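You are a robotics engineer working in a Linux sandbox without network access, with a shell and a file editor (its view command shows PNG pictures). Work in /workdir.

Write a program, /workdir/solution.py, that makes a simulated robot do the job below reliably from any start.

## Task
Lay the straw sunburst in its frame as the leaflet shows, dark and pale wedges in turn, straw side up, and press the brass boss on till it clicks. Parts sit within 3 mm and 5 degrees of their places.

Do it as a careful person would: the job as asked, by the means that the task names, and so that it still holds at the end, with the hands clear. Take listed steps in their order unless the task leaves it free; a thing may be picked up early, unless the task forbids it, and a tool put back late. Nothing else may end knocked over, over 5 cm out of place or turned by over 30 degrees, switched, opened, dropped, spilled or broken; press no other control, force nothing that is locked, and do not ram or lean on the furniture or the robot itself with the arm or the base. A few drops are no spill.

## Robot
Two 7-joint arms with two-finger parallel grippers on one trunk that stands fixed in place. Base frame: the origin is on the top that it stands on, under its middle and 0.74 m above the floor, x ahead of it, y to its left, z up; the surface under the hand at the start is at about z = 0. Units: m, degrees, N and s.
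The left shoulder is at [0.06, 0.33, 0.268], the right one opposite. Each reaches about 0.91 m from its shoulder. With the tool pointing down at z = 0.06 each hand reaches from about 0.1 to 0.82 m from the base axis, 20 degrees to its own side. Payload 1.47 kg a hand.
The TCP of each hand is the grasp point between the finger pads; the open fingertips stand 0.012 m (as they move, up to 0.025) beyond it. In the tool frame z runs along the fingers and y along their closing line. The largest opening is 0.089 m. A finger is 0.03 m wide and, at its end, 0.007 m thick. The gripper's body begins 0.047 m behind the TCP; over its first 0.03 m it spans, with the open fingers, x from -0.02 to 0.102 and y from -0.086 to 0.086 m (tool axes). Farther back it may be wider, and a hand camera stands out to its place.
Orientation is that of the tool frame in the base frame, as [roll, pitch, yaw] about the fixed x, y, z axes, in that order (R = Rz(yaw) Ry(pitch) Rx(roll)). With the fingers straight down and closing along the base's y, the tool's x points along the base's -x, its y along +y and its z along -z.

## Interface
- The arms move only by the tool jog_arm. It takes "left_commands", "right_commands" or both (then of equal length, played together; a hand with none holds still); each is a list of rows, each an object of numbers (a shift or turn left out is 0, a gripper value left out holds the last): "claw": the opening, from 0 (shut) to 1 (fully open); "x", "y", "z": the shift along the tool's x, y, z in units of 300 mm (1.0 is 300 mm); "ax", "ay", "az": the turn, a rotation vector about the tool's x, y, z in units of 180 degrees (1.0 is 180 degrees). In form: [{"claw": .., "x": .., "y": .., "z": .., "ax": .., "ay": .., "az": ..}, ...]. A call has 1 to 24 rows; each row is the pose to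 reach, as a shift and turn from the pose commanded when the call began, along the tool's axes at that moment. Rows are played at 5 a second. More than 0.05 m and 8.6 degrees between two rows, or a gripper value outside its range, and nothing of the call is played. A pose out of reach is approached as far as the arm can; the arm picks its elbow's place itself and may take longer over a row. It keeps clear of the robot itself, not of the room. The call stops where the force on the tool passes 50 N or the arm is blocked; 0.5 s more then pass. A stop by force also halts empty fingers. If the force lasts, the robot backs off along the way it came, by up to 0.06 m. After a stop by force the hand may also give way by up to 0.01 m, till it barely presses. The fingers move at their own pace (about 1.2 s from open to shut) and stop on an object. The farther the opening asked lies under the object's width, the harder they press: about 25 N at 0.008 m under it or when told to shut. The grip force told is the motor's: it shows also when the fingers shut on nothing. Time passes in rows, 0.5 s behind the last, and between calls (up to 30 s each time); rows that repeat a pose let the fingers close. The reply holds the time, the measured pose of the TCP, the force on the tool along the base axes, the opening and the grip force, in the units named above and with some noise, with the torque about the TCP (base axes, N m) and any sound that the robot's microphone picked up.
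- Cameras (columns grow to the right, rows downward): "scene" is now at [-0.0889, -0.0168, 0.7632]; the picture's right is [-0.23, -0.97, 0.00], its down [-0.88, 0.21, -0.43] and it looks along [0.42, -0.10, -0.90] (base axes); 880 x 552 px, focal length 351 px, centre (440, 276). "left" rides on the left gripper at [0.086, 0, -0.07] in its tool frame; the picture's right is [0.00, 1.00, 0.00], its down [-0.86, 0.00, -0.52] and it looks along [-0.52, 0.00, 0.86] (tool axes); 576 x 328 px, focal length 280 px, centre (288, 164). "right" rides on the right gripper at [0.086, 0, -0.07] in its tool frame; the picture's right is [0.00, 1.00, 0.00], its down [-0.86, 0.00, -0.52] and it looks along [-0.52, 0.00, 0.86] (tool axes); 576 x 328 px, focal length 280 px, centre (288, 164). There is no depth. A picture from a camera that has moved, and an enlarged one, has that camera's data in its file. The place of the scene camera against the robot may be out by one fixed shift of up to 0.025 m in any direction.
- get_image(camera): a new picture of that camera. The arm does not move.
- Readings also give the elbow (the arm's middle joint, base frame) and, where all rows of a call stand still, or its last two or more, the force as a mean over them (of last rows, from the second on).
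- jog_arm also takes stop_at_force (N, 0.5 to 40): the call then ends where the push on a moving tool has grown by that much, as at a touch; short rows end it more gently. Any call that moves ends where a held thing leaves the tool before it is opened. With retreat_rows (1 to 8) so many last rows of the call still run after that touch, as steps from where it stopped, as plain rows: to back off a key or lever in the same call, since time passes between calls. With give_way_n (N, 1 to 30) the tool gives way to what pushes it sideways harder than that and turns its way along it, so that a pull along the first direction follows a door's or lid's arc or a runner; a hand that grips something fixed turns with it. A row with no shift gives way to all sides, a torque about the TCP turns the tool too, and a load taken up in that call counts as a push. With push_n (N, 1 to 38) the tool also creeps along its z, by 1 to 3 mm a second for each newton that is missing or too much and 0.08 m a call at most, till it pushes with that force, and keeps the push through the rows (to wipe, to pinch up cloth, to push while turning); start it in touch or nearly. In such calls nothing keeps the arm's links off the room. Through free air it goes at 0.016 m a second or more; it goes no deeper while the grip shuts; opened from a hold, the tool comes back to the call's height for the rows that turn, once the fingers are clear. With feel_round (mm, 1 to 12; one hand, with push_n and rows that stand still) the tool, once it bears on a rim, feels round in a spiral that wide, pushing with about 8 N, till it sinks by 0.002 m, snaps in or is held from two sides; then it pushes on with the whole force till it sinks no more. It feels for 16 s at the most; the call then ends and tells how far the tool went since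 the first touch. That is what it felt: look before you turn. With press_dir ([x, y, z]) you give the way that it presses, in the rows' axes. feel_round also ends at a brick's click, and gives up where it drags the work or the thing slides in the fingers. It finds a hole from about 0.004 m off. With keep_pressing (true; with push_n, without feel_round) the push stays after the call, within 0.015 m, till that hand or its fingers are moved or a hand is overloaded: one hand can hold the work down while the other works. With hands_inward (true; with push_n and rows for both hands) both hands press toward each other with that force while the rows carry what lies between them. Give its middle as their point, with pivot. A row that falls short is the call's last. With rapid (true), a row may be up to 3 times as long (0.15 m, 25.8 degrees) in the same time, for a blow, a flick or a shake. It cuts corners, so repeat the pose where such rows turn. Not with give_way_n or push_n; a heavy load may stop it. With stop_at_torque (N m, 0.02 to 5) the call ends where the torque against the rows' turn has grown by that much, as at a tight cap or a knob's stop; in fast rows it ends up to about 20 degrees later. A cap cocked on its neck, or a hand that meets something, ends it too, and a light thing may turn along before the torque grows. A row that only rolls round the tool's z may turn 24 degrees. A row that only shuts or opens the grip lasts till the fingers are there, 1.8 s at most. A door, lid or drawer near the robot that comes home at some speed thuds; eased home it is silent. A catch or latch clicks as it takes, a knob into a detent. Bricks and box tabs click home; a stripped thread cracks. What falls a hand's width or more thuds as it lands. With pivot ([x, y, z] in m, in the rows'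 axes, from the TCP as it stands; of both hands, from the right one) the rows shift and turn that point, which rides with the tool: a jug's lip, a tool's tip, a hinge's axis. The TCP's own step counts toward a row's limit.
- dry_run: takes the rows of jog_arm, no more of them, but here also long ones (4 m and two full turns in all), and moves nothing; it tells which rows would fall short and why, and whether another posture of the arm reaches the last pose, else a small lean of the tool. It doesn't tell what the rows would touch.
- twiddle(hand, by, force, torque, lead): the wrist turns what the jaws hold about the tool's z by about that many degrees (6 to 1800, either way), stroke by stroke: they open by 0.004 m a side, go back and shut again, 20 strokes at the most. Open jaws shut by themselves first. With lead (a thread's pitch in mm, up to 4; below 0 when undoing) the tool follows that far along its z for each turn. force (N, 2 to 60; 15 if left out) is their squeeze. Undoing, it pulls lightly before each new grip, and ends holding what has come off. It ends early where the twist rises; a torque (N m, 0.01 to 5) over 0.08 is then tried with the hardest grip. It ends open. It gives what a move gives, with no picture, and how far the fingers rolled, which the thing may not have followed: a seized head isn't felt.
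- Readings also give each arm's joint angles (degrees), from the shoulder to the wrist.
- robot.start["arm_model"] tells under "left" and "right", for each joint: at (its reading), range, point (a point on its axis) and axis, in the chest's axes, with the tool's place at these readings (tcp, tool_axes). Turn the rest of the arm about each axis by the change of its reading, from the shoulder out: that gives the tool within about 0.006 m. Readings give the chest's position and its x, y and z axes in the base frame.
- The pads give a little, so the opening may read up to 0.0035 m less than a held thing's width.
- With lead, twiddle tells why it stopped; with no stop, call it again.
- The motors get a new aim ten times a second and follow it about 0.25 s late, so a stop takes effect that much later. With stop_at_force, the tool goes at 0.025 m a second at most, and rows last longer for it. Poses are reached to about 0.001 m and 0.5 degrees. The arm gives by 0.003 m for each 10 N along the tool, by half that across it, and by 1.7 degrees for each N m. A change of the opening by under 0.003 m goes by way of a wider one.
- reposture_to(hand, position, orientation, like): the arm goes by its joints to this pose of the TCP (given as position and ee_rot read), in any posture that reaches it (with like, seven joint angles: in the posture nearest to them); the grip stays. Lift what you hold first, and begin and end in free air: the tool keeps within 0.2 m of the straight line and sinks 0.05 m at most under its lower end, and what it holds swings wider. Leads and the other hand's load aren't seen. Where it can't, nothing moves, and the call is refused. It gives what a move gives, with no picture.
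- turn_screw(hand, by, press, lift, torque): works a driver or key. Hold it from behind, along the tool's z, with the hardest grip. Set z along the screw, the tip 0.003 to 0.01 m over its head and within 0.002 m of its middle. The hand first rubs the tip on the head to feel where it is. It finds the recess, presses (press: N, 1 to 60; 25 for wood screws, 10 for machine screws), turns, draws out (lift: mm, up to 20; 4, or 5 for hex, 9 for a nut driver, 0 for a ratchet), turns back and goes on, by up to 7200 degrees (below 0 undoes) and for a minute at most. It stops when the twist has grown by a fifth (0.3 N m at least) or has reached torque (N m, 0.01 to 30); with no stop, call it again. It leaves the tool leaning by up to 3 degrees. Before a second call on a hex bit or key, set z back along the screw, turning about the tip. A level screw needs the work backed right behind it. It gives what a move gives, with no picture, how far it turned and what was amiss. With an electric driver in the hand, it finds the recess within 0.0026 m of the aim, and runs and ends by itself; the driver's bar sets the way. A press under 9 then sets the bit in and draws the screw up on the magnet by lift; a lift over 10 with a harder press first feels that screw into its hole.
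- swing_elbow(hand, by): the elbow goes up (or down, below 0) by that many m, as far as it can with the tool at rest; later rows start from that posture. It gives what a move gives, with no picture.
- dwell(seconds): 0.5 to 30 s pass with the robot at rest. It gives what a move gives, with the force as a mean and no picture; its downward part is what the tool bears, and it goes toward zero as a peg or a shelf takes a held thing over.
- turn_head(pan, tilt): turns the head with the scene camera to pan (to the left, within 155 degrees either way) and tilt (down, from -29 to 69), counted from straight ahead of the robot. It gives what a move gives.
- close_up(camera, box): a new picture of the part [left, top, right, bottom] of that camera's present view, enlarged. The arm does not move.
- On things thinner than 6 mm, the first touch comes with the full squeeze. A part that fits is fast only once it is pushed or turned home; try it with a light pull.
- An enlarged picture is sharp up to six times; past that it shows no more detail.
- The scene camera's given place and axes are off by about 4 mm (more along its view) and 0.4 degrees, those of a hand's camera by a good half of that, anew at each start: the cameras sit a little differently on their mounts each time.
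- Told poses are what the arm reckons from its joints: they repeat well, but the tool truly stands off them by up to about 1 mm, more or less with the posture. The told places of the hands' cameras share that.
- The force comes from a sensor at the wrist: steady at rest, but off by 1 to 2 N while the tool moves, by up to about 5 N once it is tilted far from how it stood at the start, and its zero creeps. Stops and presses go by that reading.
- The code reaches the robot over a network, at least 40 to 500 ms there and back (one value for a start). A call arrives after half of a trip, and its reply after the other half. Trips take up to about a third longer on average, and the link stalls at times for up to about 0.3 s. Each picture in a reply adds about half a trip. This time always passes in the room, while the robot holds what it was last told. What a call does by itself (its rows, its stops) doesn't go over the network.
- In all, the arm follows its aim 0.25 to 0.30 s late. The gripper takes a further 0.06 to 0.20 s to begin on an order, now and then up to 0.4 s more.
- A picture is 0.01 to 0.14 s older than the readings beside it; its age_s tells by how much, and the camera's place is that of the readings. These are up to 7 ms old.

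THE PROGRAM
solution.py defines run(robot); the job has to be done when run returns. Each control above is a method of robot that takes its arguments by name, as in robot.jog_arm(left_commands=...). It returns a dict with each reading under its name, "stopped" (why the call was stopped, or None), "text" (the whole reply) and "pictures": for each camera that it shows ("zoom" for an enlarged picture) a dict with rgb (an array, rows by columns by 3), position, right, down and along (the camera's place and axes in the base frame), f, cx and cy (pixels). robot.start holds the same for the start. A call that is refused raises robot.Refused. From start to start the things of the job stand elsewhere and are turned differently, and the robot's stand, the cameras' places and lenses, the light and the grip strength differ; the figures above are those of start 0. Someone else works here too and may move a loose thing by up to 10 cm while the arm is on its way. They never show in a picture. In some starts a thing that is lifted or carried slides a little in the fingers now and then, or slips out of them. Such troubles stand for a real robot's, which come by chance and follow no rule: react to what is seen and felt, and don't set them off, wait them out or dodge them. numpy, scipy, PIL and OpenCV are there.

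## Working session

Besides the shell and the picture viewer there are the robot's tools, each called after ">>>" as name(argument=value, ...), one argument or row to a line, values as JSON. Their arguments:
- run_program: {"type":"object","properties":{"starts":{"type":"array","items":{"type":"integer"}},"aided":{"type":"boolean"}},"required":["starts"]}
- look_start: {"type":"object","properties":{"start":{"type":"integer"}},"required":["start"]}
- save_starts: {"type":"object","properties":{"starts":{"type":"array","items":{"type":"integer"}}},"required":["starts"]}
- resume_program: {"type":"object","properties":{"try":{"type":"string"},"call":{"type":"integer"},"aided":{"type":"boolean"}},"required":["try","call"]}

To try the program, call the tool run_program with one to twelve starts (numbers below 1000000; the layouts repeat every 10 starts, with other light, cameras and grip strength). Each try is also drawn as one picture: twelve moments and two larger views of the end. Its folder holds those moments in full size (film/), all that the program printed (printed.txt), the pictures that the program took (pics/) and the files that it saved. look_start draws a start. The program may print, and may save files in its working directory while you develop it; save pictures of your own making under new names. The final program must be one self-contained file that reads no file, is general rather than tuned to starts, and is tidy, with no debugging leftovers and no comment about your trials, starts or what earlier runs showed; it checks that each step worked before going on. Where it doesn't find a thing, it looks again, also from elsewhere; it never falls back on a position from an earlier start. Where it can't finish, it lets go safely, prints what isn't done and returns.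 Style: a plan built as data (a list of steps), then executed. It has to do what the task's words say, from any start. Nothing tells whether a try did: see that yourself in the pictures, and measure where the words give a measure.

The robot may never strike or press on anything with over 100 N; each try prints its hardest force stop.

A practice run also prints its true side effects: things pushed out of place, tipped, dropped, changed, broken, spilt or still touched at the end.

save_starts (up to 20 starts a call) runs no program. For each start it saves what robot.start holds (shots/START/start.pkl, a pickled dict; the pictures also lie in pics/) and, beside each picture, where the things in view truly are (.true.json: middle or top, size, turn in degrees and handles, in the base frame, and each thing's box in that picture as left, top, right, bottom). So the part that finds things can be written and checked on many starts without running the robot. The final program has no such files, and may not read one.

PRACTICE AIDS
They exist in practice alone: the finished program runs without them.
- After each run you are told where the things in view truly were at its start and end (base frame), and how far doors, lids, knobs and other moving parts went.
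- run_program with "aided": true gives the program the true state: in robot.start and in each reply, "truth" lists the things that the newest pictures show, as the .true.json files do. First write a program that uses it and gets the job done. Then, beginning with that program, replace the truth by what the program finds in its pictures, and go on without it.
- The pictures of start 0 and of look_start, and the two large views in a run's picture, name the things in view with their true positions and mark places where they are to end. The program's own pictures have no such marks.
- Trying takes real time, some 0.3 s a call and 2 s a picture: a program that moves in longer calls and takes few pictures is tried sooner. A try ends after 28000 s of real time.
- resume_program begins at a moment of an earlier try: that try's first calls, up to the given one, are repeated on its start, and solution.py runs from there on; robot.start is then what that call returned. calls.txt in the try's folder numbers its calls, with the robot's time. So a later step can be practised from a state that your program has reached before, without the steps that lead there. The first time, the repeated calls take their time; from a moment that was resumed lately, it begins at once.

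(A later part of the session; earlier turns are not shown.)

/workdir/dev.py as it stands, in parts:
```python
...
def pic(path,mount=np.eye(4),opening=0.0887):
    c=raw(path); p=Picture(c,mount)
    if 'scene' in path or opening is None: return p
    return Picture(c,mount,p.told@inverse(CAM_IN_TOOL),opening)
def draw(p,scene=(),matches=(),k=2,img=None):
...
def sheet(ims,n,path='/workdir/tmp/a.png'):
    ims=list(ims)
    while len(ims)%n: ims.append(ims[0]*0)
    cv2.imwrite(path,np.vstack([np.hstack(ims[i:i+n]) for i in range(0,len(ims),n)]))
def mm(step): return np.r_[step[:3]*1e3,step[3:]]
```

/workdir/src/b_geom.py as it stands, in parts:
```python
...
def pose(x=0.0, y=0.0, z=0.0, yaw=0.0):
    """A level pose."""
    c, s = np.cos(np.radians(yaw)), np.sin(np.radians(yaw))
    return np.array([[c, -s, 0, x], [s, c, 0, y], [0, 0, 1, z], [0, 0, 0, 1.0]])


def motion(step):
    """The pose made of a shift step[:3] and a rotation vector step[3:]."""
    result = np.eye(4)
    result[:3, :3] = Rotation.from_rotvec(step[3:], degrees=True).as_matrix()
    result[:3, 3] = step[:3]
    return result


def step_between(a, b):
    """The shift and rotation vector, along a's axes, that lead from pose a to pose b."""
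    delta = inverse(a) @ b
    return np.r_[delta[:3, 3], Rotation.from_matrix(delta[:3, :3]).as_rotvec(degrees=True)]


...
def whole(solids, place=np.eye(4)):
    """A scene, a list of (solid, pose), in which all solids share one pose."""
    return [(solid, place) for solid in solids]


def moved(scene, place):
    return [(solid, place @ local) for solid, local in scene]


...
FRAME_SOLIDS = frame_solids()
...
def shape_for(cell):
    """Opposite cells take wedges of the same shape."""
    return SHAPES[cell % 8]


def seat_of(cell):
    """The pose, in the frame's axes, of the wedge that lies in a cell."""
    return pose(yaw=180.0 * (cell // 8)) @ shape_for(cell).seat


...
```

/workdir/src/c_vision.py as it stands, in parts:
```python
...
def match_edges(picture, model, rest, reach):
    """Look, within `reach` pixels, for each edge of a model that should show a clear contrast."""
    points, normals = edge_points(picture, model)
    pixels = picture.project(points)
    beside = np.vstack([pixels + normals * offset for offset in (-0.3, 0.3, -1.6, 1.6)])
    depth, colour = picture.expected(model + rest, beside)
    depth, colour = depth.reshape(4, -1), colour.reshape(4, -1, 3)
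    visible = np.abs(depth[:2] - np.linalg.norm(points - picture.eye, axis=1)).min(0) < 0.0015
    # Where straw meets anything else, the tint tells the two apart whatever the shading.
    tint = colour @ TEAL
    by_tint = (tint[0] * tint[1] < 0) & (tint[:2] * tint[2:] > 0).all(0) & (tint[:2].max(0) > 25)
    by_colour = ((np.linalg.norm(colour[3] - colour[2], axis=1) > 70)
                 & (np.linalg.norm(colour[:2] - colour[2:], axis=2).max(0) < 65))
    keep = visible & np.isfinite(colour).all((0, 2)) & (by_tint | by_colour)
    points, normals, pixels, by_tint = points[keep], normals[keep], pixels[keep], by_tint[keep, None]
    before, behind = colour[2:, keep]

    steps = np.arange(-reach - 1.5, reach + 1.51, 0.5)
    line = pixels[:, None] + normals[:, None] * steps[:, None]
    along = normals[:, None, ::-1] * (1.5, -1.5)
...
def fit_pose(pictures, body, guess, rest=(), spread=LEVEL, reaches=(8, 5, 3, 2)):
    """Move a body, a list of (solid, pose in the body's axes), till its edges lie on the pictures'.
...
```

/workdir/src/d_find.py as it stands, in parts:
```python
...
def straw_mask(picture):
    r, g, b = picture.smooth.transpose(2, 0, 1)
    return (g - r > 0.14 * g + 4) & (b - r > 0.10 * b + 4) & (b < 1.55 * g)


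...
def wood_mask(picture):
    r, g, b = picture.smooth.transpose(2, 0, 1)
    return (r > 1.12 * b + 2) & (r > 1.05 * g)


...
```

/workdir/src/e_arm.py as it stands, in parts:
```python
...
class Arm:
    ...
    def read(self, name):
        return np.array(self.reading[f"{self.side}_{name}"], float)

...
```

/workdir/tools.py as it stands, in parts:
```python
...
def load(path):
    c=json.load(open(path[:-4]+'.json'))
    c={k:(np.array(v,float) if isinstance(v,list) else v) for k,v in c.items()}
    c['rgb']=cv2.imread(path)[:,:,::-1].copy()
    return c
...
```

```bash
cd /workdir && cut -c1-200 runs/013_start0/printed.txt | head -170
```

```text
[48s #18 ] calibrated left 0.82 3868 [ 300.82 -139.37    0.     -0.     -0.     -0.1 ] [ 0.48  0.46  4.52 -0.01  0.    0.01]
[79s #29 ] calibrated right 0.89 4164 [ 300.72 -140.27   -0.      0.      0.     -0.12] [-0.16  0.96 -0.41 -0.   -0.03 -0.07]
[91s #33 ] stock 15 found 1(524,173,0,-151;2.2) 3(451,399,0,-178;2.5) 2(488,-597,0,75;2.6) 5(410,-465,0,-160;2.5) 3(457,-296,0,-100;2.3) 6(404,66,0,180;2.5) 4(377,275,0,176;2.3) 7(419,161,0,-98;2.3) 6
[91s #34 ] stock 18 found 2(491,-597,0,75;1.6) 0(106,-625,0,174;1.3) 7(226,-551,0,174;2.0) 3(411,-462,0,-161;2.1) 4(214,-434,0,-16;1.7) boss(-583,-349,0,6;3.3) boss(-651,-316,0,-1;3.4)
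[91s #35 ] stock 19 found 7(452,400,0,-176;2.1) 0(209,324,0,64;2.6) 1(179,148,0,-7;2.1) 1(216,34,0,-56;2.6) boss(-431,686,0,-3;3.3)
[91s #35 ] ===== 1
[91s #35 ] part dark wedge 1 [ 523.85  173.21    0.     -0.     -0.   -151.25] 2.15
[91s #35 ] choices right False 9
[98s #37 ]   dry: right hand would fall short: row 5 (row 5: joint 7 at its end (1 is at the shoulder); short by 0.009 m and 0.0 degrees; another po
[98s #37 ] no True 1.44 (0, 0)
[98s #38 ]   dry: right hand would fall short: row 7 (row 7: the arm would meet the robot's body; short by 0.065 m and 35.0 degrees; another posture
[98s #38 ] no True 2.94 (0, 0)
[98s #39 ]   dry: right hand would fall short: row 4, 5, 7 (row 4: joint 7 at its end (1 is at the shoulder); short by 0.053 m and 1.0 degrees; anot
[98s #39 ] no True 3.95 (0, 0)
[98s #40 ] chosen 5.43 (0, 0) grip [ -7.     1.86 -29.05] open 12.0 twist -161.44
[107s #43 ] stock 19 found 1(408,276,0,178;1.8) 1(525,174,0,-153;0.5) 7(470,404,0,-179;1.7)
[107s #43 ] fit 1.0 82 [ 0.82 -0.14 -0.    0.    0.    0.07]
[107s #43 ] fit 1.0 82 [-0.45 -0.08 -0.    0.    0.   -1.43]
[107s #43 ] choices right False 9
[107s #44 ] chosen 1.35 (0, 0) grip [-15.     1.86 -29.26] open 12.0 twist -160.25
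[119s #50 ] gripped 28.33 28.4 [-0.62 -0.81 -0.74  0.1  -0.1   0.12] [  36.    63.6   22.1   54.6  -21.9   65.2 -151.4]
[128s #54 ] held 0.83 89 [ 0.92  0.14 -0.36  0.04  0.69  0.16] tilt 0.6 op 27.5
[128s #54 ] frame 0.8 609 [-0.21  0.14 -0.05 -0.02 -0.02 -0.05]
[134s #59 ] held 0.77 76 [ 0.43 -0.67  0.17  0.03 -0.62 -0.16] tilt 0.78 op 27.5
[134s #59 ] frame 0.79 579 [-0.15  0.19  0.   -0.02 -0.04 -0.05]
[144s #63 ] down -0.1 [ 0.47 -0.21  0.1  -0.3  -0.18  0.28] [ 35.4   2.    1.8 151.8  -0.7  26.4   8.6]
[149s #67 ] frame 0.85 881 [-0.27  0.44  0.01 -0.02 -0.01 -0.09]
[149s #67 ] seated 1 0.85 45 [ 0.97 -0.07 -0.    0.   -0.    0.1 ]
[149s #67 ] ===== 15
[149s #67 ] part dark wedge 7 [ 469.5   403.5     0.     -0.     -0.   -179.25] 1.74
[149s #67 ] choices left False 9
[158s #71 ] chosen 2.17 (180, 0) grip [-15.    -1.86 -29.26] open 12.0 twist 8.88
[161s #73 ] stock 18 found 3(458,400,0,-178;0.7) 4(375,275,0,177;1.5) 1(420,165,0,60;2.3)
[161s #73 ] fit 0.52 36 [ 9.43  4.69  0.   -0.   -0.   -1.04]
The wedge for cell 15: it isn't where it was.
[164s #75 ] stock 18 found 3(458,400,0,-178;0.8) 7(405,273,0,179;1.8) 7(416,154,0,-96;1.7) 0(208,334,0,-44;1.9)
[164s #75 ] part dark wedge 7 [416.   154.25   0.    -0.    -0.   -95.5 ] 1.65
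[164s #75 ] choices right False 18
[173s #79 ] chosen 0.65 (0, 0) grip [-15.    -1.86 -29.26] open 12.0 twist 149.76
[176s #81 ] stock 18 found 7(420,164,0,-95;0.7) 7(414,280,0,178;1.8) 0(212,324,0,58;1.7)
[176s #81 ] fit 1.0 82 [ 1.93 -0.77  0.   -0.    0.   -0.68]
[176s #81 ] fit 0.63 26 [15.23 -3.72  0.   -0.    0.    0.57]
[176s #81 ] fit 1.0 82 [-8.62  1.99  0.   -0.    0.   -0.18]
[176s #81 ] choices right False 18
[176s #82 ] chosen 0.68 (0, 0) grip [-15.    -1.86 -29.26] open 12.0 twist 150.18
[188s #88 ] gripped 28.33 28.8 [ 0.04 -0.46 -0.04 -0.   -0.3  -0.08] [ 36.1  46.1  23.5  87.7 -21.6  50.6 162.6]
[193s #91 ] held 0.86 92 [-0.85  0.38 -1.   -0.02  2.04 -0.35] tilt 2.05 op 28.8
[193s #91 ] frame 0.8 598 [ 0.02  0.1  -0.02 -0.02  0.    0.04]
[200s #96 ] held 0.83 72 [ 1.36 -0.28  1.05 -0.   -2.39  0.6 ] tilt 2.47 op 28.8
[200s #96 ] frame 0.77 518 [-0.01 -0.06 -0.31 -0.02  0.02  0.04]
[205s #100 ] held 0.73 81 [ 0.25  0.15  0.02 -0.01 -0.06 -0.07] tilt 0.56 op 28.8
[205s #100 ] frame 0.8 577 [ 0.06 -0.01 -0.11 -0.02  0.02  0.04]
[212s #102 ] down 0.23 [-0.22 -0.07 -0.22  0.2   0.12 -0.36] [ -6.4  -3.   36.6 157.4   5.7  25.3  54.6]
[218s #106 ] frame 0.84 876 [-0.29 -0.33 -0.02 -0.01  0.01  0.  ]
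[218s #106 ] seated 15 0.74 54 [-0.9   0.09 -0.   -0.   -0.    0.24]
[218s #106 ] ===== 13
[218s #106 ] part dark wedge 5 [170. 149.   0.   0.   0.  -6.] 1.69
[218s #106 ] choices left False 11
[228s #110 ] chosen 1.39 (0, 0) grip [-15.     1.28 -28.99] open 12.0 twist -56.28
[232s #112 ] stock 17 found 2(223,38,0,-50;1.4) 1(187,147,0,2;2.0) 0(209,320,0,-163;2.2)
[232s #112 ] fit 0.77 89 [ 1.17  0.48  0.   -0.   -0.   -0.39]
[232s #112 ] choices left False 11
[232s #113 ] chosen 1.37 (0, 0) grip [-15.     1.28 -28.99] open 12.0 twist -55.53
[240s #117 ]   >> jog_arm left hand out of reach, approached as far as the arm can: row 8 (row 8: the arm would meet the robot's body; short by 0.004 m and 0.0 degrees)
The wedge for cell 13: the fingers met something on the way down.
[244s #120 ] stock 17 found 6(220,36,0,-51;1.4) 1(187,150,0,-0;2.0) 0(212,326,0,62;1.3)
[244s #120 ] part dark wedge 5 [171.21 149.35   0.    -0.    -0.    -6.39] 0.5
[244s #120 ] choices left False 11
[244s #121 ] chosen 1.58 (0, 0) grip [-11.     1.28 -28.89] open 12.0 twist -54.62
[246s #123 ] stock 17 found 2(224,36,0,-51;1.4) 7(197,149,0,-133;2.0) 0(211,327,0,66;1.9) 7(154,149,0,-4;1.7)
[246s #123 ] fit 0.83 96 [-0.37  0.1   0.   -0.   -0.   -0.02]
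[246s #123 ] choices left False 11
[246s #124 ] chosen 1.62 (0, 0) grip [-11.     1.28 -28.89] open 12.0 twist -54.66
[258s #130 ] gripped 34.32 34.7 [ 0.14 -0.67 -0.11 -0.1  -0.1   0.09] [ 46.7 -27.8  24.5 180.9  25.5  27.   39.1]
[264s #133 ] held 0.71 102 [-0.81  0.67  0.12 -0.01  0.02  0.46] tilt 0.19 op 34.7
[264s #133 ] frame 0.81 368 [ 0.06  0.1  -0.15 -0.01  0.01 -0.04]
[272s #138 ] held 0.93 111 [ 0.58 -0.2   0.3   0.   -0.23 -0.17] tilt 0.36 op 34.7
[272s #138 ] frame 0.81 343 [ 0.24  0.01 -0.02 -0.02  0.01 -0.07]
[280s #142 ] down 0.88 [ 0.41  0.14 -0.88  0.11  0.39  0.08] [ 44.2  43.8  24.3  90.2 -21.7  50.7   8.5]
[285s #146 ] frame 0.92 774 [ 0.02  0.3  -0.42  0.01  0.    0.05]
[285s #146 ] seated 13 0.96 94 [-0.41  0.03 -0.   -0.   -0.   -0.15]
[285s #146 ] ===== 11
[285s #146 ] part dark wedge 3 [ 458.25  400.      0.     -0.     -0.   -178.  ] 0.76
[285s #146 ] choices left False 12
[285s #147 ] chosen 1.5 (180, 0) grip [-15.    -1.28 -28.99] open 12.0 twist 7.54
[291s #149 ] stock 16 found 3(458,400,0,-178;0.7) 1(406,268,0,177;1.8)
[291s #149 ] fit 0.9 143 [ 0.33  0.1   0.   -0.   -0.   -0.14]
[291s #149 ] fit 0.9 143 [ 0.33  0.1   0.   -0.   -0.    0.36]
[291s #149 ] choices left False 12
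[291s #150 ] chosen 1.5 (180, 0) grip [-15.    -1.28 -28.99] open 12.0 twist 7.19
[300s #155 ] gripped 32.88 32.8 [-0.84 -0.61 -0.21  0.1  -0.1   0.16] [ -6.   12.4  -3.4 139.8   1.4  27.9  -8.4]
[309s #159 ] held 0.96 25 [ 1.63  0.06 -0.06  0.   -0.44 -0.9 ] tilt 0.4 op 32.8
[309s #159 ] frame 0.44 648 [ 0.05 -0.01  0.91  0.04 -0.04 -0.11]
[315s #164 ] held 0.93 25 [-0.7  -0.04 -0.41 -0.01  0.59  0.39] tilt 0.25 op 32.8
[315s #164 ] frame 0.42 573 [ 0.01  0.11  0.74 -0.02 -0.07  0.09]
[325s #168 ] down 0.16 [ 0.08 -0.45 -0.16 -0.2   0.15 -0.1 ] [ 53.5  37.   18.  100.  -15.1  45.3 146.3]
[330s #172 ] frame 0.52 667 [-0.26 -0.25  0.69  0.   -0.02  0.21]
[330s #172 ] seated 11 0.94 140 [-1.41  0.08  0.    0.   -0.    0.12]
[330s #172 ] ===== 7
[330s #172 ] part dark wedge 7 [ 225.5  -551.25    0.      0.      0.    174.5 ] 2.0
[330s #172 ] choices right False 18
[343s #176 ] chosen 0.0 (0, 0) grip [-15.    -1.86 -29.26] open 12.0 twist 134.27
[350s #179 ] stock 15 found 5(192,-423,0,-15;2.0) 7(225,-551,0,175;0.5) 6(315,-371,0,86;1.1) 0(452,-304,0,-78;2.4)
[350s #179 ] fit 1.0 87 [ 0.88 -0.07 -0.   -0.    0.   -0.08]
[350s #179 ] fit 1.0 87 [ 1.63  0.   -0.   -0.    0.    0.17]
[350s #179 ] choices right False 18
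[350s #180 ]   dry: right hand would fall short: row 7, 8, 9, 10, 11 (row 7: the arm would meet the robot's body; short by 0.0 m and 122.0 degrees; an
[350s #180 ] no True 0.0 (0, 0)
[350s #181 ]   dry: right hand would fall short: row 7, 8, 9, 10, 11 (row 7: the arm would meet the robot's body; short by 0.0 m and 122.0 degrees; an
[350s #181 ] no True 1.5 (0, 0)
[350s #182 ]   dry: right hand would fall short: row 3, 4, 5, 6, 7 (row 3: joint 2, 7 at its end (1 is at the shoulder); short by 0.002 m and 79.0 deg
[350s #182 ] no True 1.5 (180, 0)
[350s #183 ]   dry: right hand would fall short: row 7, 8, 9, 10, 11 (row 7: the arm would meet the robot's body; short by 0.0 m and 122.0 degrees; an
[350s #183 ] no True 2.5 (0, 0)
[350s #184 ]   dry: right hand would fall short: row 3, 4, 5, 6, 7 (row 3: joint 2, 7 at its end (1 is at the shoulder); short by 0.002 m and 79.0 deg
[350s #184 ] no True 3.0 (180, 0)
[350s #185 ]   dry: right hand would fall short: row 7, 8, 9, 10, 11 (row 7: the arm would meet the robot's body; short by 0.0 m and 122.0 degrees; an
[350s #185 ] no True 4.0 (0, 0)
[350s #186 ]   dry: right hand would fall short: row 3, 4, 5, 6, 7 (row 3: joint 2, 7 at its end (1 is at the shoulder); short by 0.002 m and 78.0 deg
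[350s #186 ] no True 4.0 (180, 0)
[350s #187 ]   dry: right hand would fall short: row 7, 8, 9, 10, 11 (row 7: the arm would meet the robot's body; short by 0.0 m and 122.0 degrees; an
[350s #187 ] no True 5.0 (0, 0)
[350s #188 ]   dry: right hand would fall short: row 3, 4, 5, 6, 7 (row 3: joint 2, 7 at its end (1 is at the shoulder); short by 0.003 m and 80.0 deg
[350s #188 ] no True 5.5 (180, 0)
[350s #189 ]   dry: right hand would fall short: row 7, 8, 9, 10, 11 (row 7: the arm would meet the robot's body; short by 0.0 m and 122.0 degrees; an
[350s #189 ] no True 6.5 (0, 0)
[350s #190 ]   dry: right hand would fall short: row 3, 4, 5, 6, 7, 8, 9 (row 3: joint 2, 7 at its end (1 is at the shoulder); short by 0.001 m and 78
[350s #190 ] no True 6.5 (180, 0)
[350s #191 ]   dry: right hand would fall short: row 7, 8, 9, 10, 11 (row 7: the arm would meet the robot's body; short by 0.0 m and 122.0 degrees; an
[350s #191 ] no True 8.0 (0, 0)
[350s #192 ]   dry: right hand would fall short: row 3, 4, 5, 6, 7, 8, 9 (row 3: joint 2, 7 at its end (1 is at the shoulder); short by 0.002 m and 80
[350s #192 ] no True 8.0 (180, 0)
[350s #193 ]   dry: right hand would fall short: row 3, 4, 5, 6, 7, 8, 9 (row 3: joint 2, 7 at its end (1 is at the shoulder); short by 0.003 m and 80
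[350s #193 ] no True 9.5 (180, 0)
[350s #194 ]   dry: right hand would fall short: row 7, 8, 9, 10, 11 (row 7: the arm would meet the robot's body; short by 0.0 m and 133.0 degrees; an
[350s #194 ] no True 9.63 (0, 0)
[350s #195 ]   dry: right hand would fall short: row 7, 8, 9, 10, 11 (row 7: the arm would meet the robot's body; short by 0.0 m and 122.0 degrees; an
[350s #195 ] no True 10.76 (0, 0)
[350s #196 ]   dry: right hand would fall short: row 3, 4, 5, 6, 7, 8, 9 (row 3: joint 2, 7 at its end (1 is at the shoulder); short by 0.003 m and 81
[350s #196 ] no True 11.13 (180, 0)
[350s #197 ]   dry: right hand would fall short: row 3, 4, 5, 6, 7, 8, 9 (row 3: joint 2, 7 at its end (1 is at the shoulder); short by 0.001 m and 77
[350s #197 ] no True 12.26 (180, 0)
[369s #201 ] chosen 0.0 (0, 0) grip [-15.    -1.86 -29.26] open 12.0 twist 133.87
[376s #204 ] stock 15 found 4(213,-434,0,-15;1.0) 7(225,-551,0,175;0.6) 6(315,-371,0,86;1.2) 0(451,-304,0,-78;2.4)
[376s #204 ] fit 1.0 87 [ 0.93 -0.17 -0.   -0.    0.   -0.15]
[376s #204 ] fit 1.0 87 [ 0.05 -0.09 -0.   -0.    0.   -0.07]
[376s #204 ] choices right False 18
[376s #205 ]   dry: right hand would fall short: row 7, 8, 9, 10, 11 (row 7: the arm would meet the robot's body; short by 0.0 m and 123.0 degrees; an
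[376s #205 ] no True 0.0 (0, 0)
[376s #206 ]   dry: right hand would fall short: row 7, 8, 9, 10, 11 (row 7: the arm would meet the robot's body; short by 0.0 m and 123.0 degrees; an
[376s #206 ] no True 1.5 (0, 0)
[376s #207 ] chosen 1.5 (180, 0) grip [-15.    -1.86 -29.26] open 12.0 twist -46.06
[386s #210 ] stock 15 found 4(213,-434,0,-15;0.8) 7(224,-551,0,175;1.0)
[386s #210 ] fit 0.96 24 [ 0.26 -0.16  0.   -0.   -0.   -0.5 ]
[386s #210 ] fit 0.96 24 [ 0.07  0.06  0.   -0.   -0.   -0.35]
[386s #210 ] choices right False 18
[386s #211 ] chosen 0.0 (0, 0) grip [-15.    -1.86 -29.26] open 12.0 twist 134.26
[394s #214 ] stock 15 found 5(192,-423,0,-15;2.0) 7(225,-551,0,174;0.5) 6(316,-371,0,86;1.2) 0(451,-304,0,-79;2.4)
[394s #214 ] fit 1.0 87 [ 0.59  0.28  0.   -0.    0.    0.04]
[394s #214 ] fit 1.0 87 [-0.41  0.38  0.   -0.    0.    0.29]
[394s #214 ] choices right False 18
[394s #215 ]   dry: right hand would fall short: row 7, 8, 9, 10, 11 (row 7: the arm would meet the robot's body; short by 0.0 m and 123.0 degrees; an
[394s #215 ] no True 0.0 (0, 0)
[394s #216 ]   dry: right hand would fall short: row 7, 8, 9, 10, 11 (row 7: the arm would meet the robot's body; short by 0.0 m and 123.0 degrees; an
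[394s #216 ] no True 1.5 (0, 0)
[394s #217 ]   dry: right hand would fall short: row 3, 4, 5, 6, 7 (row 3: joint 2, 7 at its end (1 is at the shoulder); short by 0.002 m and 79.0 deg
[394s #217 ] no True 1.5 (180, 0)
[394s #218 ]   dry: right hand would fall short: row 7, 8, 9, 10, 11 (row 7: the arm would meet the robot's body; short by 0.0 m and 123.0 degrees; an
[394s #218 ] no True 2.5 (0, 0)
[394s #219 ]   dry: right hand would fall short: row 3, 4, 5, 6, 7 (row 3: joint 2, 7 at its end (1 is at the shoulder); short by 0.002 m and 79.0 deg
```

View /workdir/runs/013_start0/film.png

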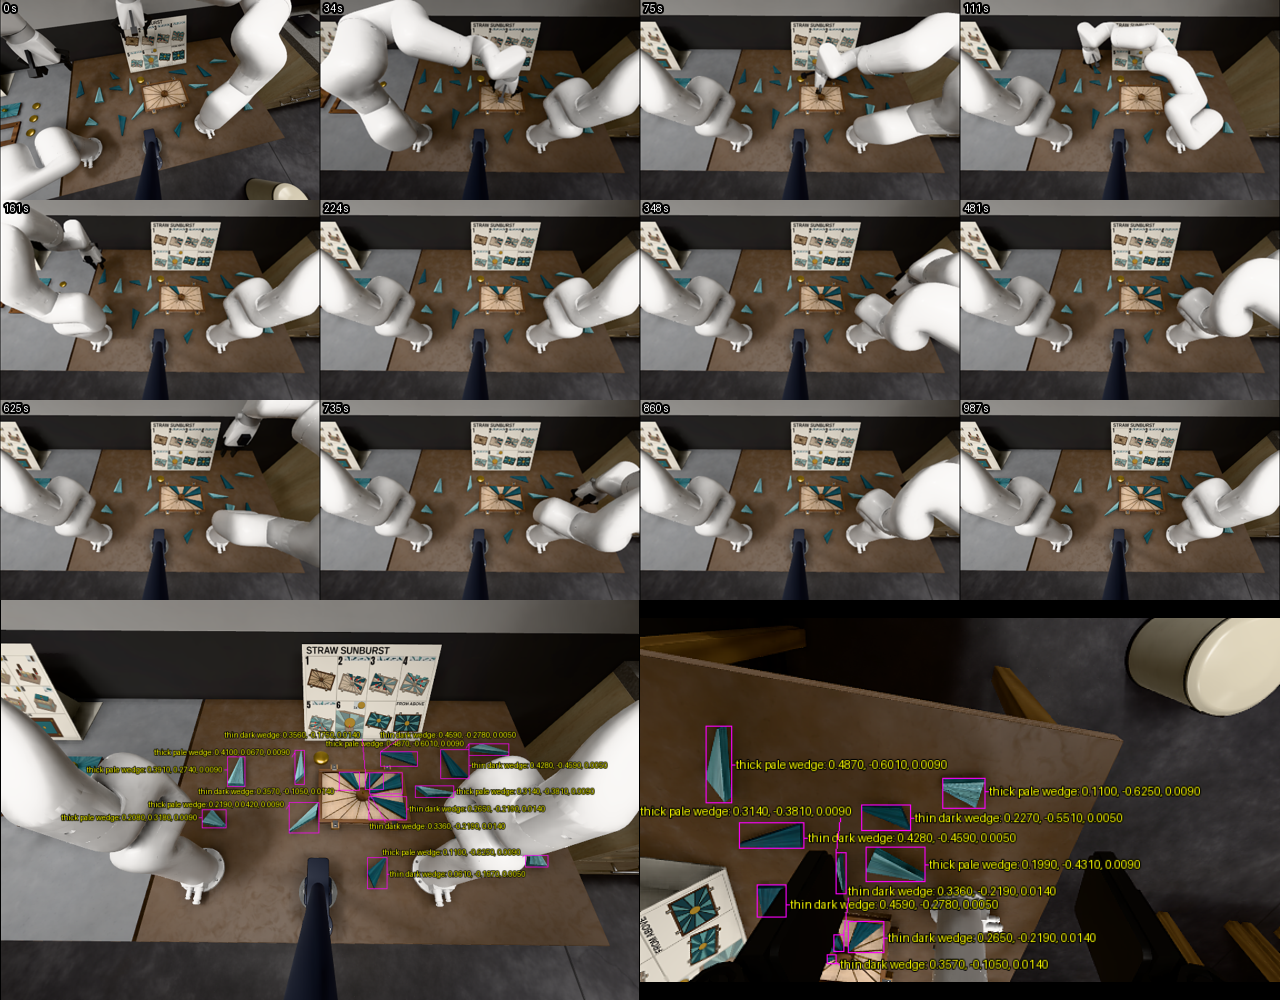

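```bash
cd /workdir && ls runs/013_start0/pics | grep png | head -40 | tr '\n' ' '; python -c "
import cv2,numpy as np,glob
fs=sorted(glob.glob('runs/013_start0/pics/*.png'))
fs=[f for f in fs if 'scene' not in f]
print(fs[10:34])
ims=[cv2.putText(cv2.imread(f),f[-13:],(5,20),0,.6,(255,255,255)) for f in [fs[i] for i in (12,16,17,18,23,24,29,30,31)]]
cv2.imwrite('tmp/a.png',np.vstack([np.hstack(ims[i:i+3]) for i in (0,3,6)]))"
```

```text
000_left.png 000_right.png 000_scene.png 011_scene.png 017_left.png 020_left.png 022_left.png 025_left.png 032_right.png 035_right.png 038_right.png 040_right.png 046_scene.png 047_right.png 048_left.png 058_right.png 072_right.png 078_right.png 087_right.png 095_left.png 097_left.png 104_right.png 116_right.png 122_right.png 126_right.png 133_right.png 140_left.png 149_left.png 152_left.png 164_left.png 169_left.png 178_left.png 181_left.png 192_left.png 198_left.png 207_left.png 215_right.png 241_right.png 247_right.png 252_right.png ['runs/013_start0/pics/047_right.png', 'runs/013_start0/pics/048_left.png', 'runs/013_start0/pics/058_right.png', 'runs/013_start0/pics/072_right.png', 'runs/013_start0/pics/078_right.png', 'runs/013_start0/pics/087_right.png', 'runs/013_start0/pics/095_left.png', 'runs/013_start0/pics/097_left.png', 'runs/013_start0/pics/104_right.png', 'runs/013_start0/pics/116_right.png', 'runs/013_start0/pics/122_right.png', 'runs/013_start0/pics/126_right.png', 'runs/013_start0/pics/133_right.png', 'runs/013_start0/pics/140_left.png', 'runs/013_start0/pics/149_left.png', 'runs/013_start0/pics/152_left.png', 'runs/013_start0/pics/164_left.png', 'runs/013_start0/pics/169_left.png', 'runs/013_start0/pics/178_left.png', 'runs/013_start0/pics/181_left.png', 'runs/013_start0/pics/192_left.png', 'runs/013_start0/pics/198_left.png',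 'runs/013_start0/pics/207_left.png', 'runs/013_start0/pics/215_right.png']
```

View /workdir/tmp/a.png

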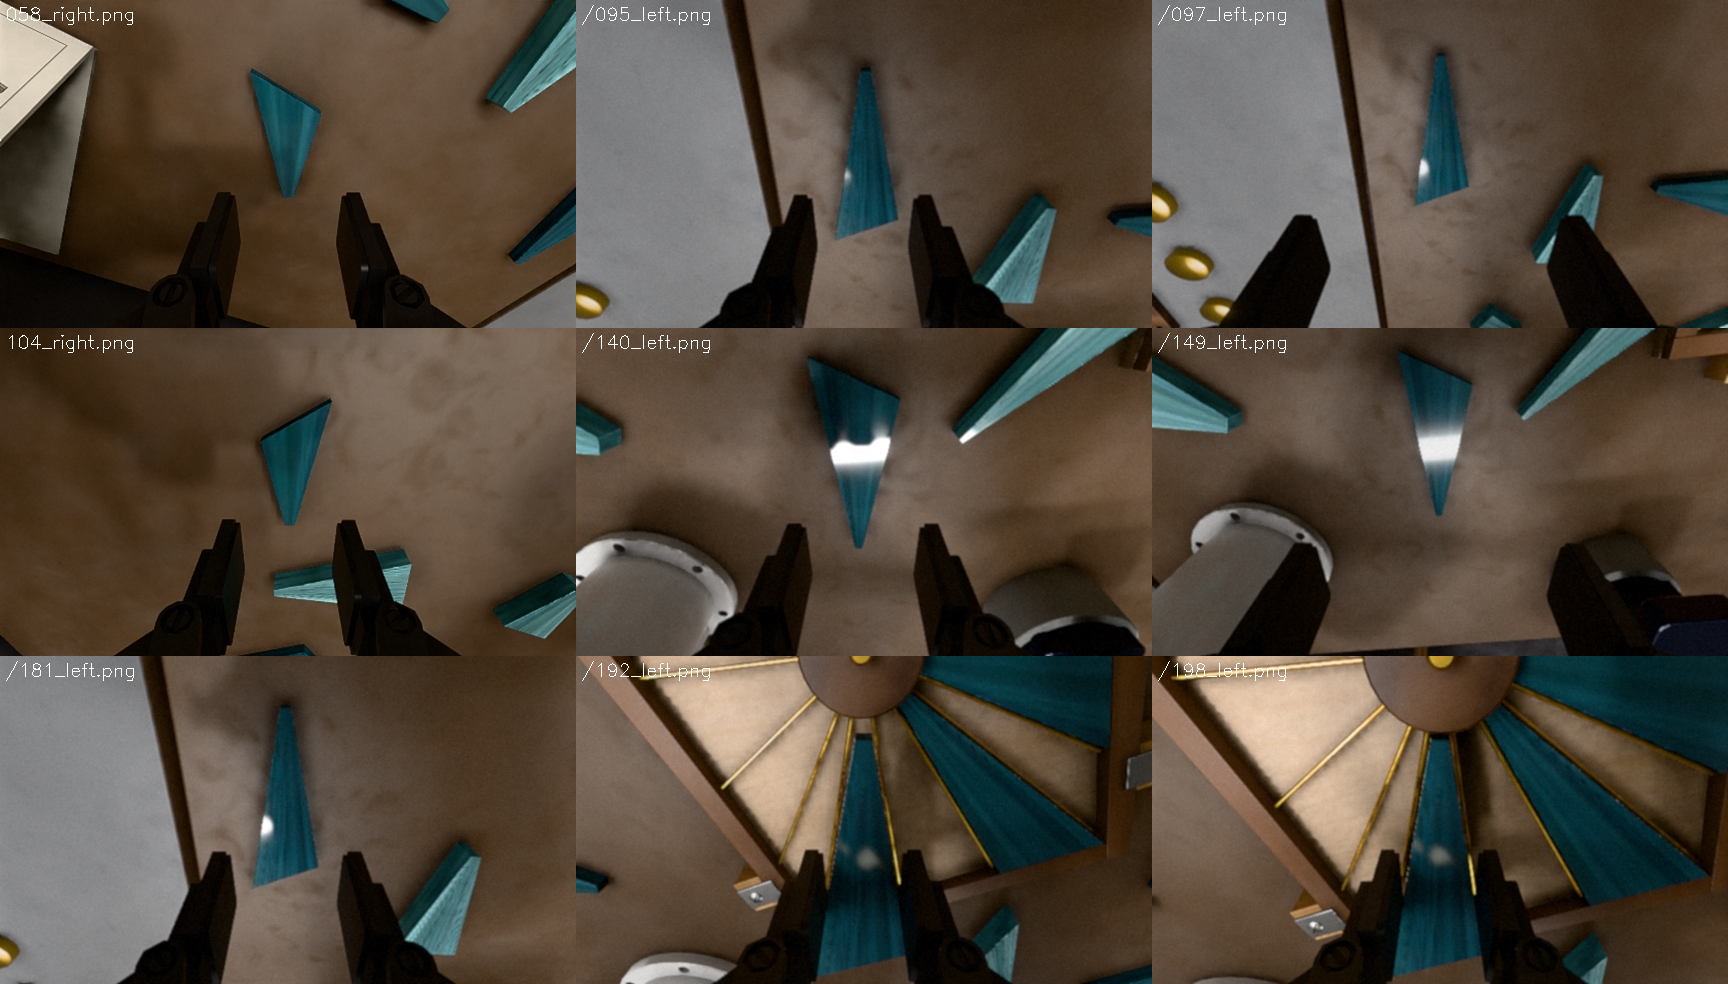

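```bash
cd /workdir && ls shots/0 shots/0/pics 2>/dev/null; python -c "
import json,glob
f=glob.glob('shots/0/**/*scene*.true.json',recursive=True)[0]; print(f); print(json.dumps(json.load(open(f)))[:900])"; cat t2.py | head -40
```

```text
shots/0:
pics
start.pkl

shots/0/pics:
000_left.json
000_left.png
000_left.true.json
000_right.json
000_right.png
000_right.true.json
000_scene.json
000_scene.png
000_scene.true.json
shots/0/pics/000_scene.true.json
{"time_s": 0.0, "things": [{"name": "thin dark wedge", "centre": [0.468, 0.401, 0.005], "size": [0.129, 0.049, 0.01], "yaw": -178.0, "tilt": 0, "foot_top_z": [0.0, 0.01], "box": [208, 223, 232, 271]}, {"name": "thick pale wedge", "centre": [0.199, -0.431, 0.009], "size": [0.107, 0.053, 0.018], "yaw": -15.0, "tilt": 0, "foot_top_z": [0.0, 0.018], "box": [568, 251, 587, 266]}, {"name": "thin dark wedge", "centre": [0.428, -0.459, 0.005], "size": [0.129, 0.049, 0.01], "yaw": -161.0, "tilt": 0, "foot_top_z": [0.0, 0.01], "box": [541, 179, 582, 213]}, {"name": "thick pale wedge", "centre": [0.41, 0.067, 0.009], "size": [0.128, 0.03, 0.018], "yaw": 180.0, "tilt": 0, "foot_top_z": [0.0, 0.018], "box": [356, 215, 368, 263]}, {"name": "thick pale wedge", "centre": [0.208, 0.318, 0.009], "size": [0.062, 0.049, 0.018], "yaw": 62.0, "tilt": 0, "foot_top_z": [0.0, 0.018], "box": [233, 324, 270, 347]}
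from dev import *
def kind(sh): return {0:.062,1:.088,2:.128,3:.129,4:.107,5:.129,6:.128,7:.088}[SHAPES.index(sh)]
rows=[]
for s in range(10):
    truth=[t for c in ('scene','left','right') for t in json.load(open(f'shots/{s}/pics/000_{c}.true.json'))['things']]
    ims=[]
    for c in ('scene','left','right'):
        p=pic(f'shots/{s}/pics/000_{c}.png'); t=time.time()
        F=find_parts(p,SHAPES); B=find_parts(p,[BOSS]); dt=time.time()-t
        good=[];bad=[]
        for f in F:
            mid=carried(f.place,np.r_[(f.shape.outline.max(0)+f.shape.outline.min(0))/2,0])
            tr=min(truth,key=lambda t:np.linalg.norm(t['centre'][:2]-mid[:2])); d=np.linalg.norm(tr['centre'][:2]-mid[:2])
            ok=d<.04 and tr['size'][0]==kind(f.shape) and abs(wrapped(tr['yaw']-yaw_of(f.place)))<12
            (good if ok else bad).append(round(f.misfit*1e3,1) if ok else (round(f.misfit*1e3,1),mid[:2].round(2).tolist()))
        print(s,c,round(dt,1),'good',np.sort(good),'bad',[(float(a),b) for a,b in bad],'boss',[(round(float(b.misfit)*1e3,1),b.place[:2,3].round(2).tolist()) for b in B])
        if c=='scene': rows.append(draw(p,[(f.shape.solid,f.place) for f in F+B],k=1))
sheet(rows[:4],2)
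```

```bash
cd /workdir && cat > t6.py <<'EOF'
from dev import *
for s in range(10):
    for c in ('scene','left','right'):
        p=pic(f'shots/{s}/pics/000_{c}.png'); m=straw_mask(p)
        out={'pale':[],'dark':[]}
        for t in json.load(open(f'shots/{s}/pics/000_{c}.true.json'))['things']:
            if 'wedge' not in t['name']: continue
            l,tp,r,b=t['box']; sub=p.smooth[tp:b+1,l:r+1][m[tp:b+1,l:r+1]]
            if len(sub)<30: continue
            g=np.percentile(sub[:,1],75); hi=sub[sub[:,1]>=np.percentile(sub[:,1],50)]
            ring=p.smooth[max(tp-4,0):b+5,max(l-4,0):r+5][wood_mask(p)[max(tp-4,0):b+5,max(l-4,0):r+5]]
            out['pale' if 'pale' in t['name'] else 'dark'].append((g/np.median(ring[:,1]) if len(ring) else np.nan, np.median(hi[:,0]/hi[:,1]), np.median(hi[:,2]/hi[:,1])))
        print(s,c,*[f"{k} n={len(v)} g {np.min(v,0)[0]:.2f}-{np.max(v,0)[0]:.2f} r/g {np.min(v,0)[1]:.2f}-{np.max(v,0)[1]:.2f} b/g {np.min(v,0)[2]:.2f}-{np.max(v,0)[2]:.2f} |" for k,v in out.items() if v])
EOF
python t6.py
```

```text
0 scene pale n=8 g 2.18-2.93 r/g 0.66-0.75 b/g 0.99-1.00 | dark n=7 g 1.03-1.38 r/g 0.21-0.40 b/g 1.09-1.13 |Traceback (most recent call last):
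  File "/workdir/t6.py", line 8, in <module>
    l,tp,r,b=t['box']; sub=p.smooth[tp:b+1,l:r+1][m[tp:b+1,l:r+1]]
             ~^^^^^^^
KeyError: 'box'
```

```bash
cd /workdir && sed -i "s/if 'wedge' not in t\['name'\]: continue/if 'wedge' not in t['name'] or 'box' not in t: continue/" t6.py && python t6.py
```

```text
0 scene pale n=8 g 2.18-2.93 r/g 0.66-0.75 b/g 0.99-1.00 | dark n=7 g 1.03-1.38 r/g 0.21-0.40 b/g 1.09-1.13 |
0 left pale n=2 g 2.27-2.49 r/g 0.69-0.72 b/g 1.03-1.03 | dark n=3 g 1.12-1.40 r/g 0.29-0.42 b/g 1.13-1.15 |
0 right pale n=2 g 2.03-2.42 r/g 0.68-0.74 b/g 0.99-1.00 | dark n=5 g 0.95-1.41 r/g 0.24-0.39 b/g 1.08-1.13 |
1 scene pale n=8 g 2.16-2.69 r/g 0.63-0.73 b/g 1.00-1.02 | dark n=7 g 1.03-1.36 r/g 0.24-0.40 b/g 1.09-1.15 |
1 left pale n=3 g 2.61-2.80 r/g 0.70-0.73 b/g 1.00-1.00 | dark n=3 g 0.95-1.30 r/g 0.29-0.31 b/g 1.08-1.13 |
1 right pale n=3 g 2.25-3.10 r/g 0.67-0.73 b/g 1.00-1.03 | dark n=3 g 1.03-1.21 r/g 0.25-0.31 b/g 1.07-1.13 |
2 scene pale n=8 g 2.29-3.06 r/g 0.56-0.67 b/g 1.04-1.06 | dark n=8 g 1.19-1.40 r/g 0.13-0.29 b/g 1.15-1.21 |
2 left pale n=1 g 2.63-2.63 r/g 0.65-0.65 b/g 1.03-1.03 | dark n=2 g 1.10-1.22 r/g 0.21-0.25 b/g 1.13-1.14 |
2 right pale n=4 g 2.21-3.42 r/g 0.69-0.73 b/g 1.01-1.02 | dark n=3 g 1.09-1.32 r/g 0.21-0.39 b/g 1.10-1.16 |
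3 scene pale n=8 g 2.08-2.60 r/g 0.68-0.76 b/g 1.00-1.01 | dark n=7 g 0.96-1.25 r/g 0.19-0.43 b/g 1.09-1.14 |
3 left pale n=2 g 2.23-2.56 r/g 0.68-0.71 b/g 1.04-1.05 | dark n=2 g 0.96-1.26 r/g 0.33-0.34 b/g 1.14-1.14 |
3 right pale n=3 g 2.24-2.59 r/g 0.70-0.73 b/g 1.01-1.01 | dark n=4 g 1.06-1.27 r/g 0.21-0.38 b/g 1.09-1.14 |
4 scene pale n=8 g 2.01-2.57 r/g 0.64-0.75 b/g 1.00-1.01 | dark n=6 g 1.05-1.16 r/g 0.27-0.40 b/g 1.09-1.14 |
4 left pale n=2 g 2.09-2.22 r/g 0.64-0.64 b/g 1.03-1.03 | dark n=2 g 1.15-1.34 r/g 0.28-0.36 b/g 1.11-1.13 |
4 right pale n=6 g 2.32-2.62 r/g 0.64-0.76 b/g 0.98-1.00 | dark n=4 g 0.64-1.21 r/g 0.21-0.43 b/g 1.07-1.12 |
5 scene pale n=7 g 2.40-2.80 r/g 0.66-0.77 b/g 0.96-0.98 | dark n=7 g 1.01-1.25 r/g 0.21-0.69 b/g 0.97-1.10 |
5 left pale n=3 g 2.39-3.83 r/g 0.68-0.78 b/g 0.99-1.00 | dark n=4 g 0.98-1.17 r/g 0.24-0.40 b/g 1.09-1.15 |
5 right pale n=2 g 2.40-2.52 r/g 0.67-0.73 b/g 1.00-1.00 | dark n=1 g 1.23-1.23 r/g 0.42-0.42 b/g 1.08-1.08 |
6 scene pale n=7 g 2.12-2.69 r/g 0.63-0.74 b/g 0.98-1.00 | dark n=7 g 1.00-1.21 r/g 0.21-0.42 b/g 1.08-1.13 |
6 left pale n=2 g 2.15-2.59 r/g 0.66-0.69 b/g 1.04-1.04 | dark n=3 g 1.02-1.20 r/g 0.31-0.36 b/g 1.14-1.18 |
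6 right pale n=3 g 1.80-2.42 r/g 0.61-0.73 b/g 1.01-1.01 | dark n=5 g 0.95-1.11 r/g 0.23-0.49 b/g 1.06-1.17 |
7 scene pale n=7 g 2.37-2.88 r/g 0.66-0.72 b/g 1.00-1.02 | dark n=7 g 1.03-1.33 r/g 0.24-0.44 b/g 1.10-1.16 |
7 left pale n=1 g 2.30-2.30 r/g 0.66-0.66 b/g 1.02-1.02 | dark n=2 g 1.07-1.25 r/g 0.27-0.31 b/g 1.12-1.13 |
7 right pale n=4 g 2.26-2.99 r/g 0.68-0.74 b/g 0.97-0.98 | dark n=3 g 0.98-1.23 r/g 0.29-0.35 b/g 1.07-1.11 |
8 scene pale n=7 g 2.29-3.09 r/g 0.55-0.72 b/g 0.99-1.01 | dark n=6 g 1.21-1.47 r/g 0.11-0.35 b/g 1.10-1.16 |
8 left pale n=1 g 2.33-2.33 r/g 0.68-0.68 b/g 1.02-1.02 |
8 right pale n=2 g 2.43-2.47 r/g 0.66-0.71 b/g 1.02-1.03 | dark n=2 g 1.09-1.35 r/g 0.29-0.34 b/g 1.12-1.14 |
9 scene pale n=8 g 2.05-2.71 r/g 0.70-0.78 b/g 0.97-0.98 | dark n=7 g 1.05-1.43 r/g 0.27-0.45 b/g 1.05-1.09 |
9 left pale n=2 g 2.40-2.47 r/g 0.68-0.70 b/g 1.00-1.01 | dark n=2 g 1.17-1.23 r/g 0.25-0.31 b/g 1.10-1.15 |
9 right pale n=2 g 2.21-2.35 r/g 0.72-0.75 b/g 0.96-0.97 | dark n=3 g 0.99-1.30 r/g 0.28-0.30 b/g 1.06-1.10 |
```

```bash
cd /workdir && python - <<'EOF'
def sub(path, old, new):
    s=open(path).read()
    assert s.count(old)==1, (path, s.count(old), old[:60])
    open(path,'w').write(s.replace(old,new))
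sub('src/c_vision.py','''    by_tint = (tint[0] * tint[1] < 0) & (tint[:2] * tint[2:] > 0).all(0) & (tint[:2].max(0) > 25)
''','''    by_tint = ((tint[2] * tint[3] < 0) & (tint[2:].max(0) > 25)
               & ((tint[:2] * tint[2:] > 0) | (np.abs(tint[:2]) < 25)).all(0))
''')
EOF
cat > t7.py <<'EOF'
from dev import *
mount=motion([.00048,.00046,.00452,-.01,0,.01]); F=pose(.30082,-.13937,0,-.1)
ims=[]
for n,op,cells in (('164',.0347,(1,15)),('192',.0328,(1,15,13)),('198',.0328,(1,15,13)),('207',.0887,(1,15,13,11))):
    p=pic(f'runs/013_start0/pics/{n}_left.png',mount,op)
    body=whole(FRAME_SOLIDS)+[(shape_for(c).solid,seat_of(c)) for c in cells]
    for sp in ((0.002, 0.002, 0.001, 0.05, 0.05, 0.5),(0.003,0.003,0.003,.5,.5,.5)):
        f=fit_pose([p],body,F,[],sp,(6,4,3,2)); print(n,f.support,f.count,mm(step_between(F,f.place)))
    ims.append(draw(p,[],[match_edges(p,moved(body,f.place),[],3)],k=2))
sheet(ims,2)
EOF
python t7.py
```

```text
164 0.5540334855403348 364 [-0.2   0.14 -0.37 -0.01  0.01 -0.05]
164 0.558599695585997 367 [-0.14  0.12 -0.41 -0.05  0.07 -0.03]
192 0.4318181818181818 703 [-0.16 -1.33  0.12  0.07  0.1   0.44]
192 0.47803946530872055 751 [ 0.39 -1.52  0.73  0.3   0.66  0.24]
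198 0.42602823818293434 694 [ 0.02 -1.49  0.54  0.02  0.09  0.33]
198 0.35718617343844755 589 [ 0.73 -0.99  1.14  0.19  0.29 -0.12]
207 0.5290933694181326 782 [-0.39 -0.24  0.45 -0.02 -0.01  0.25]
207 0.5311231393775372 785 [-0.46 -0.22  0.3  -0.13 -0.03  0.28]
```

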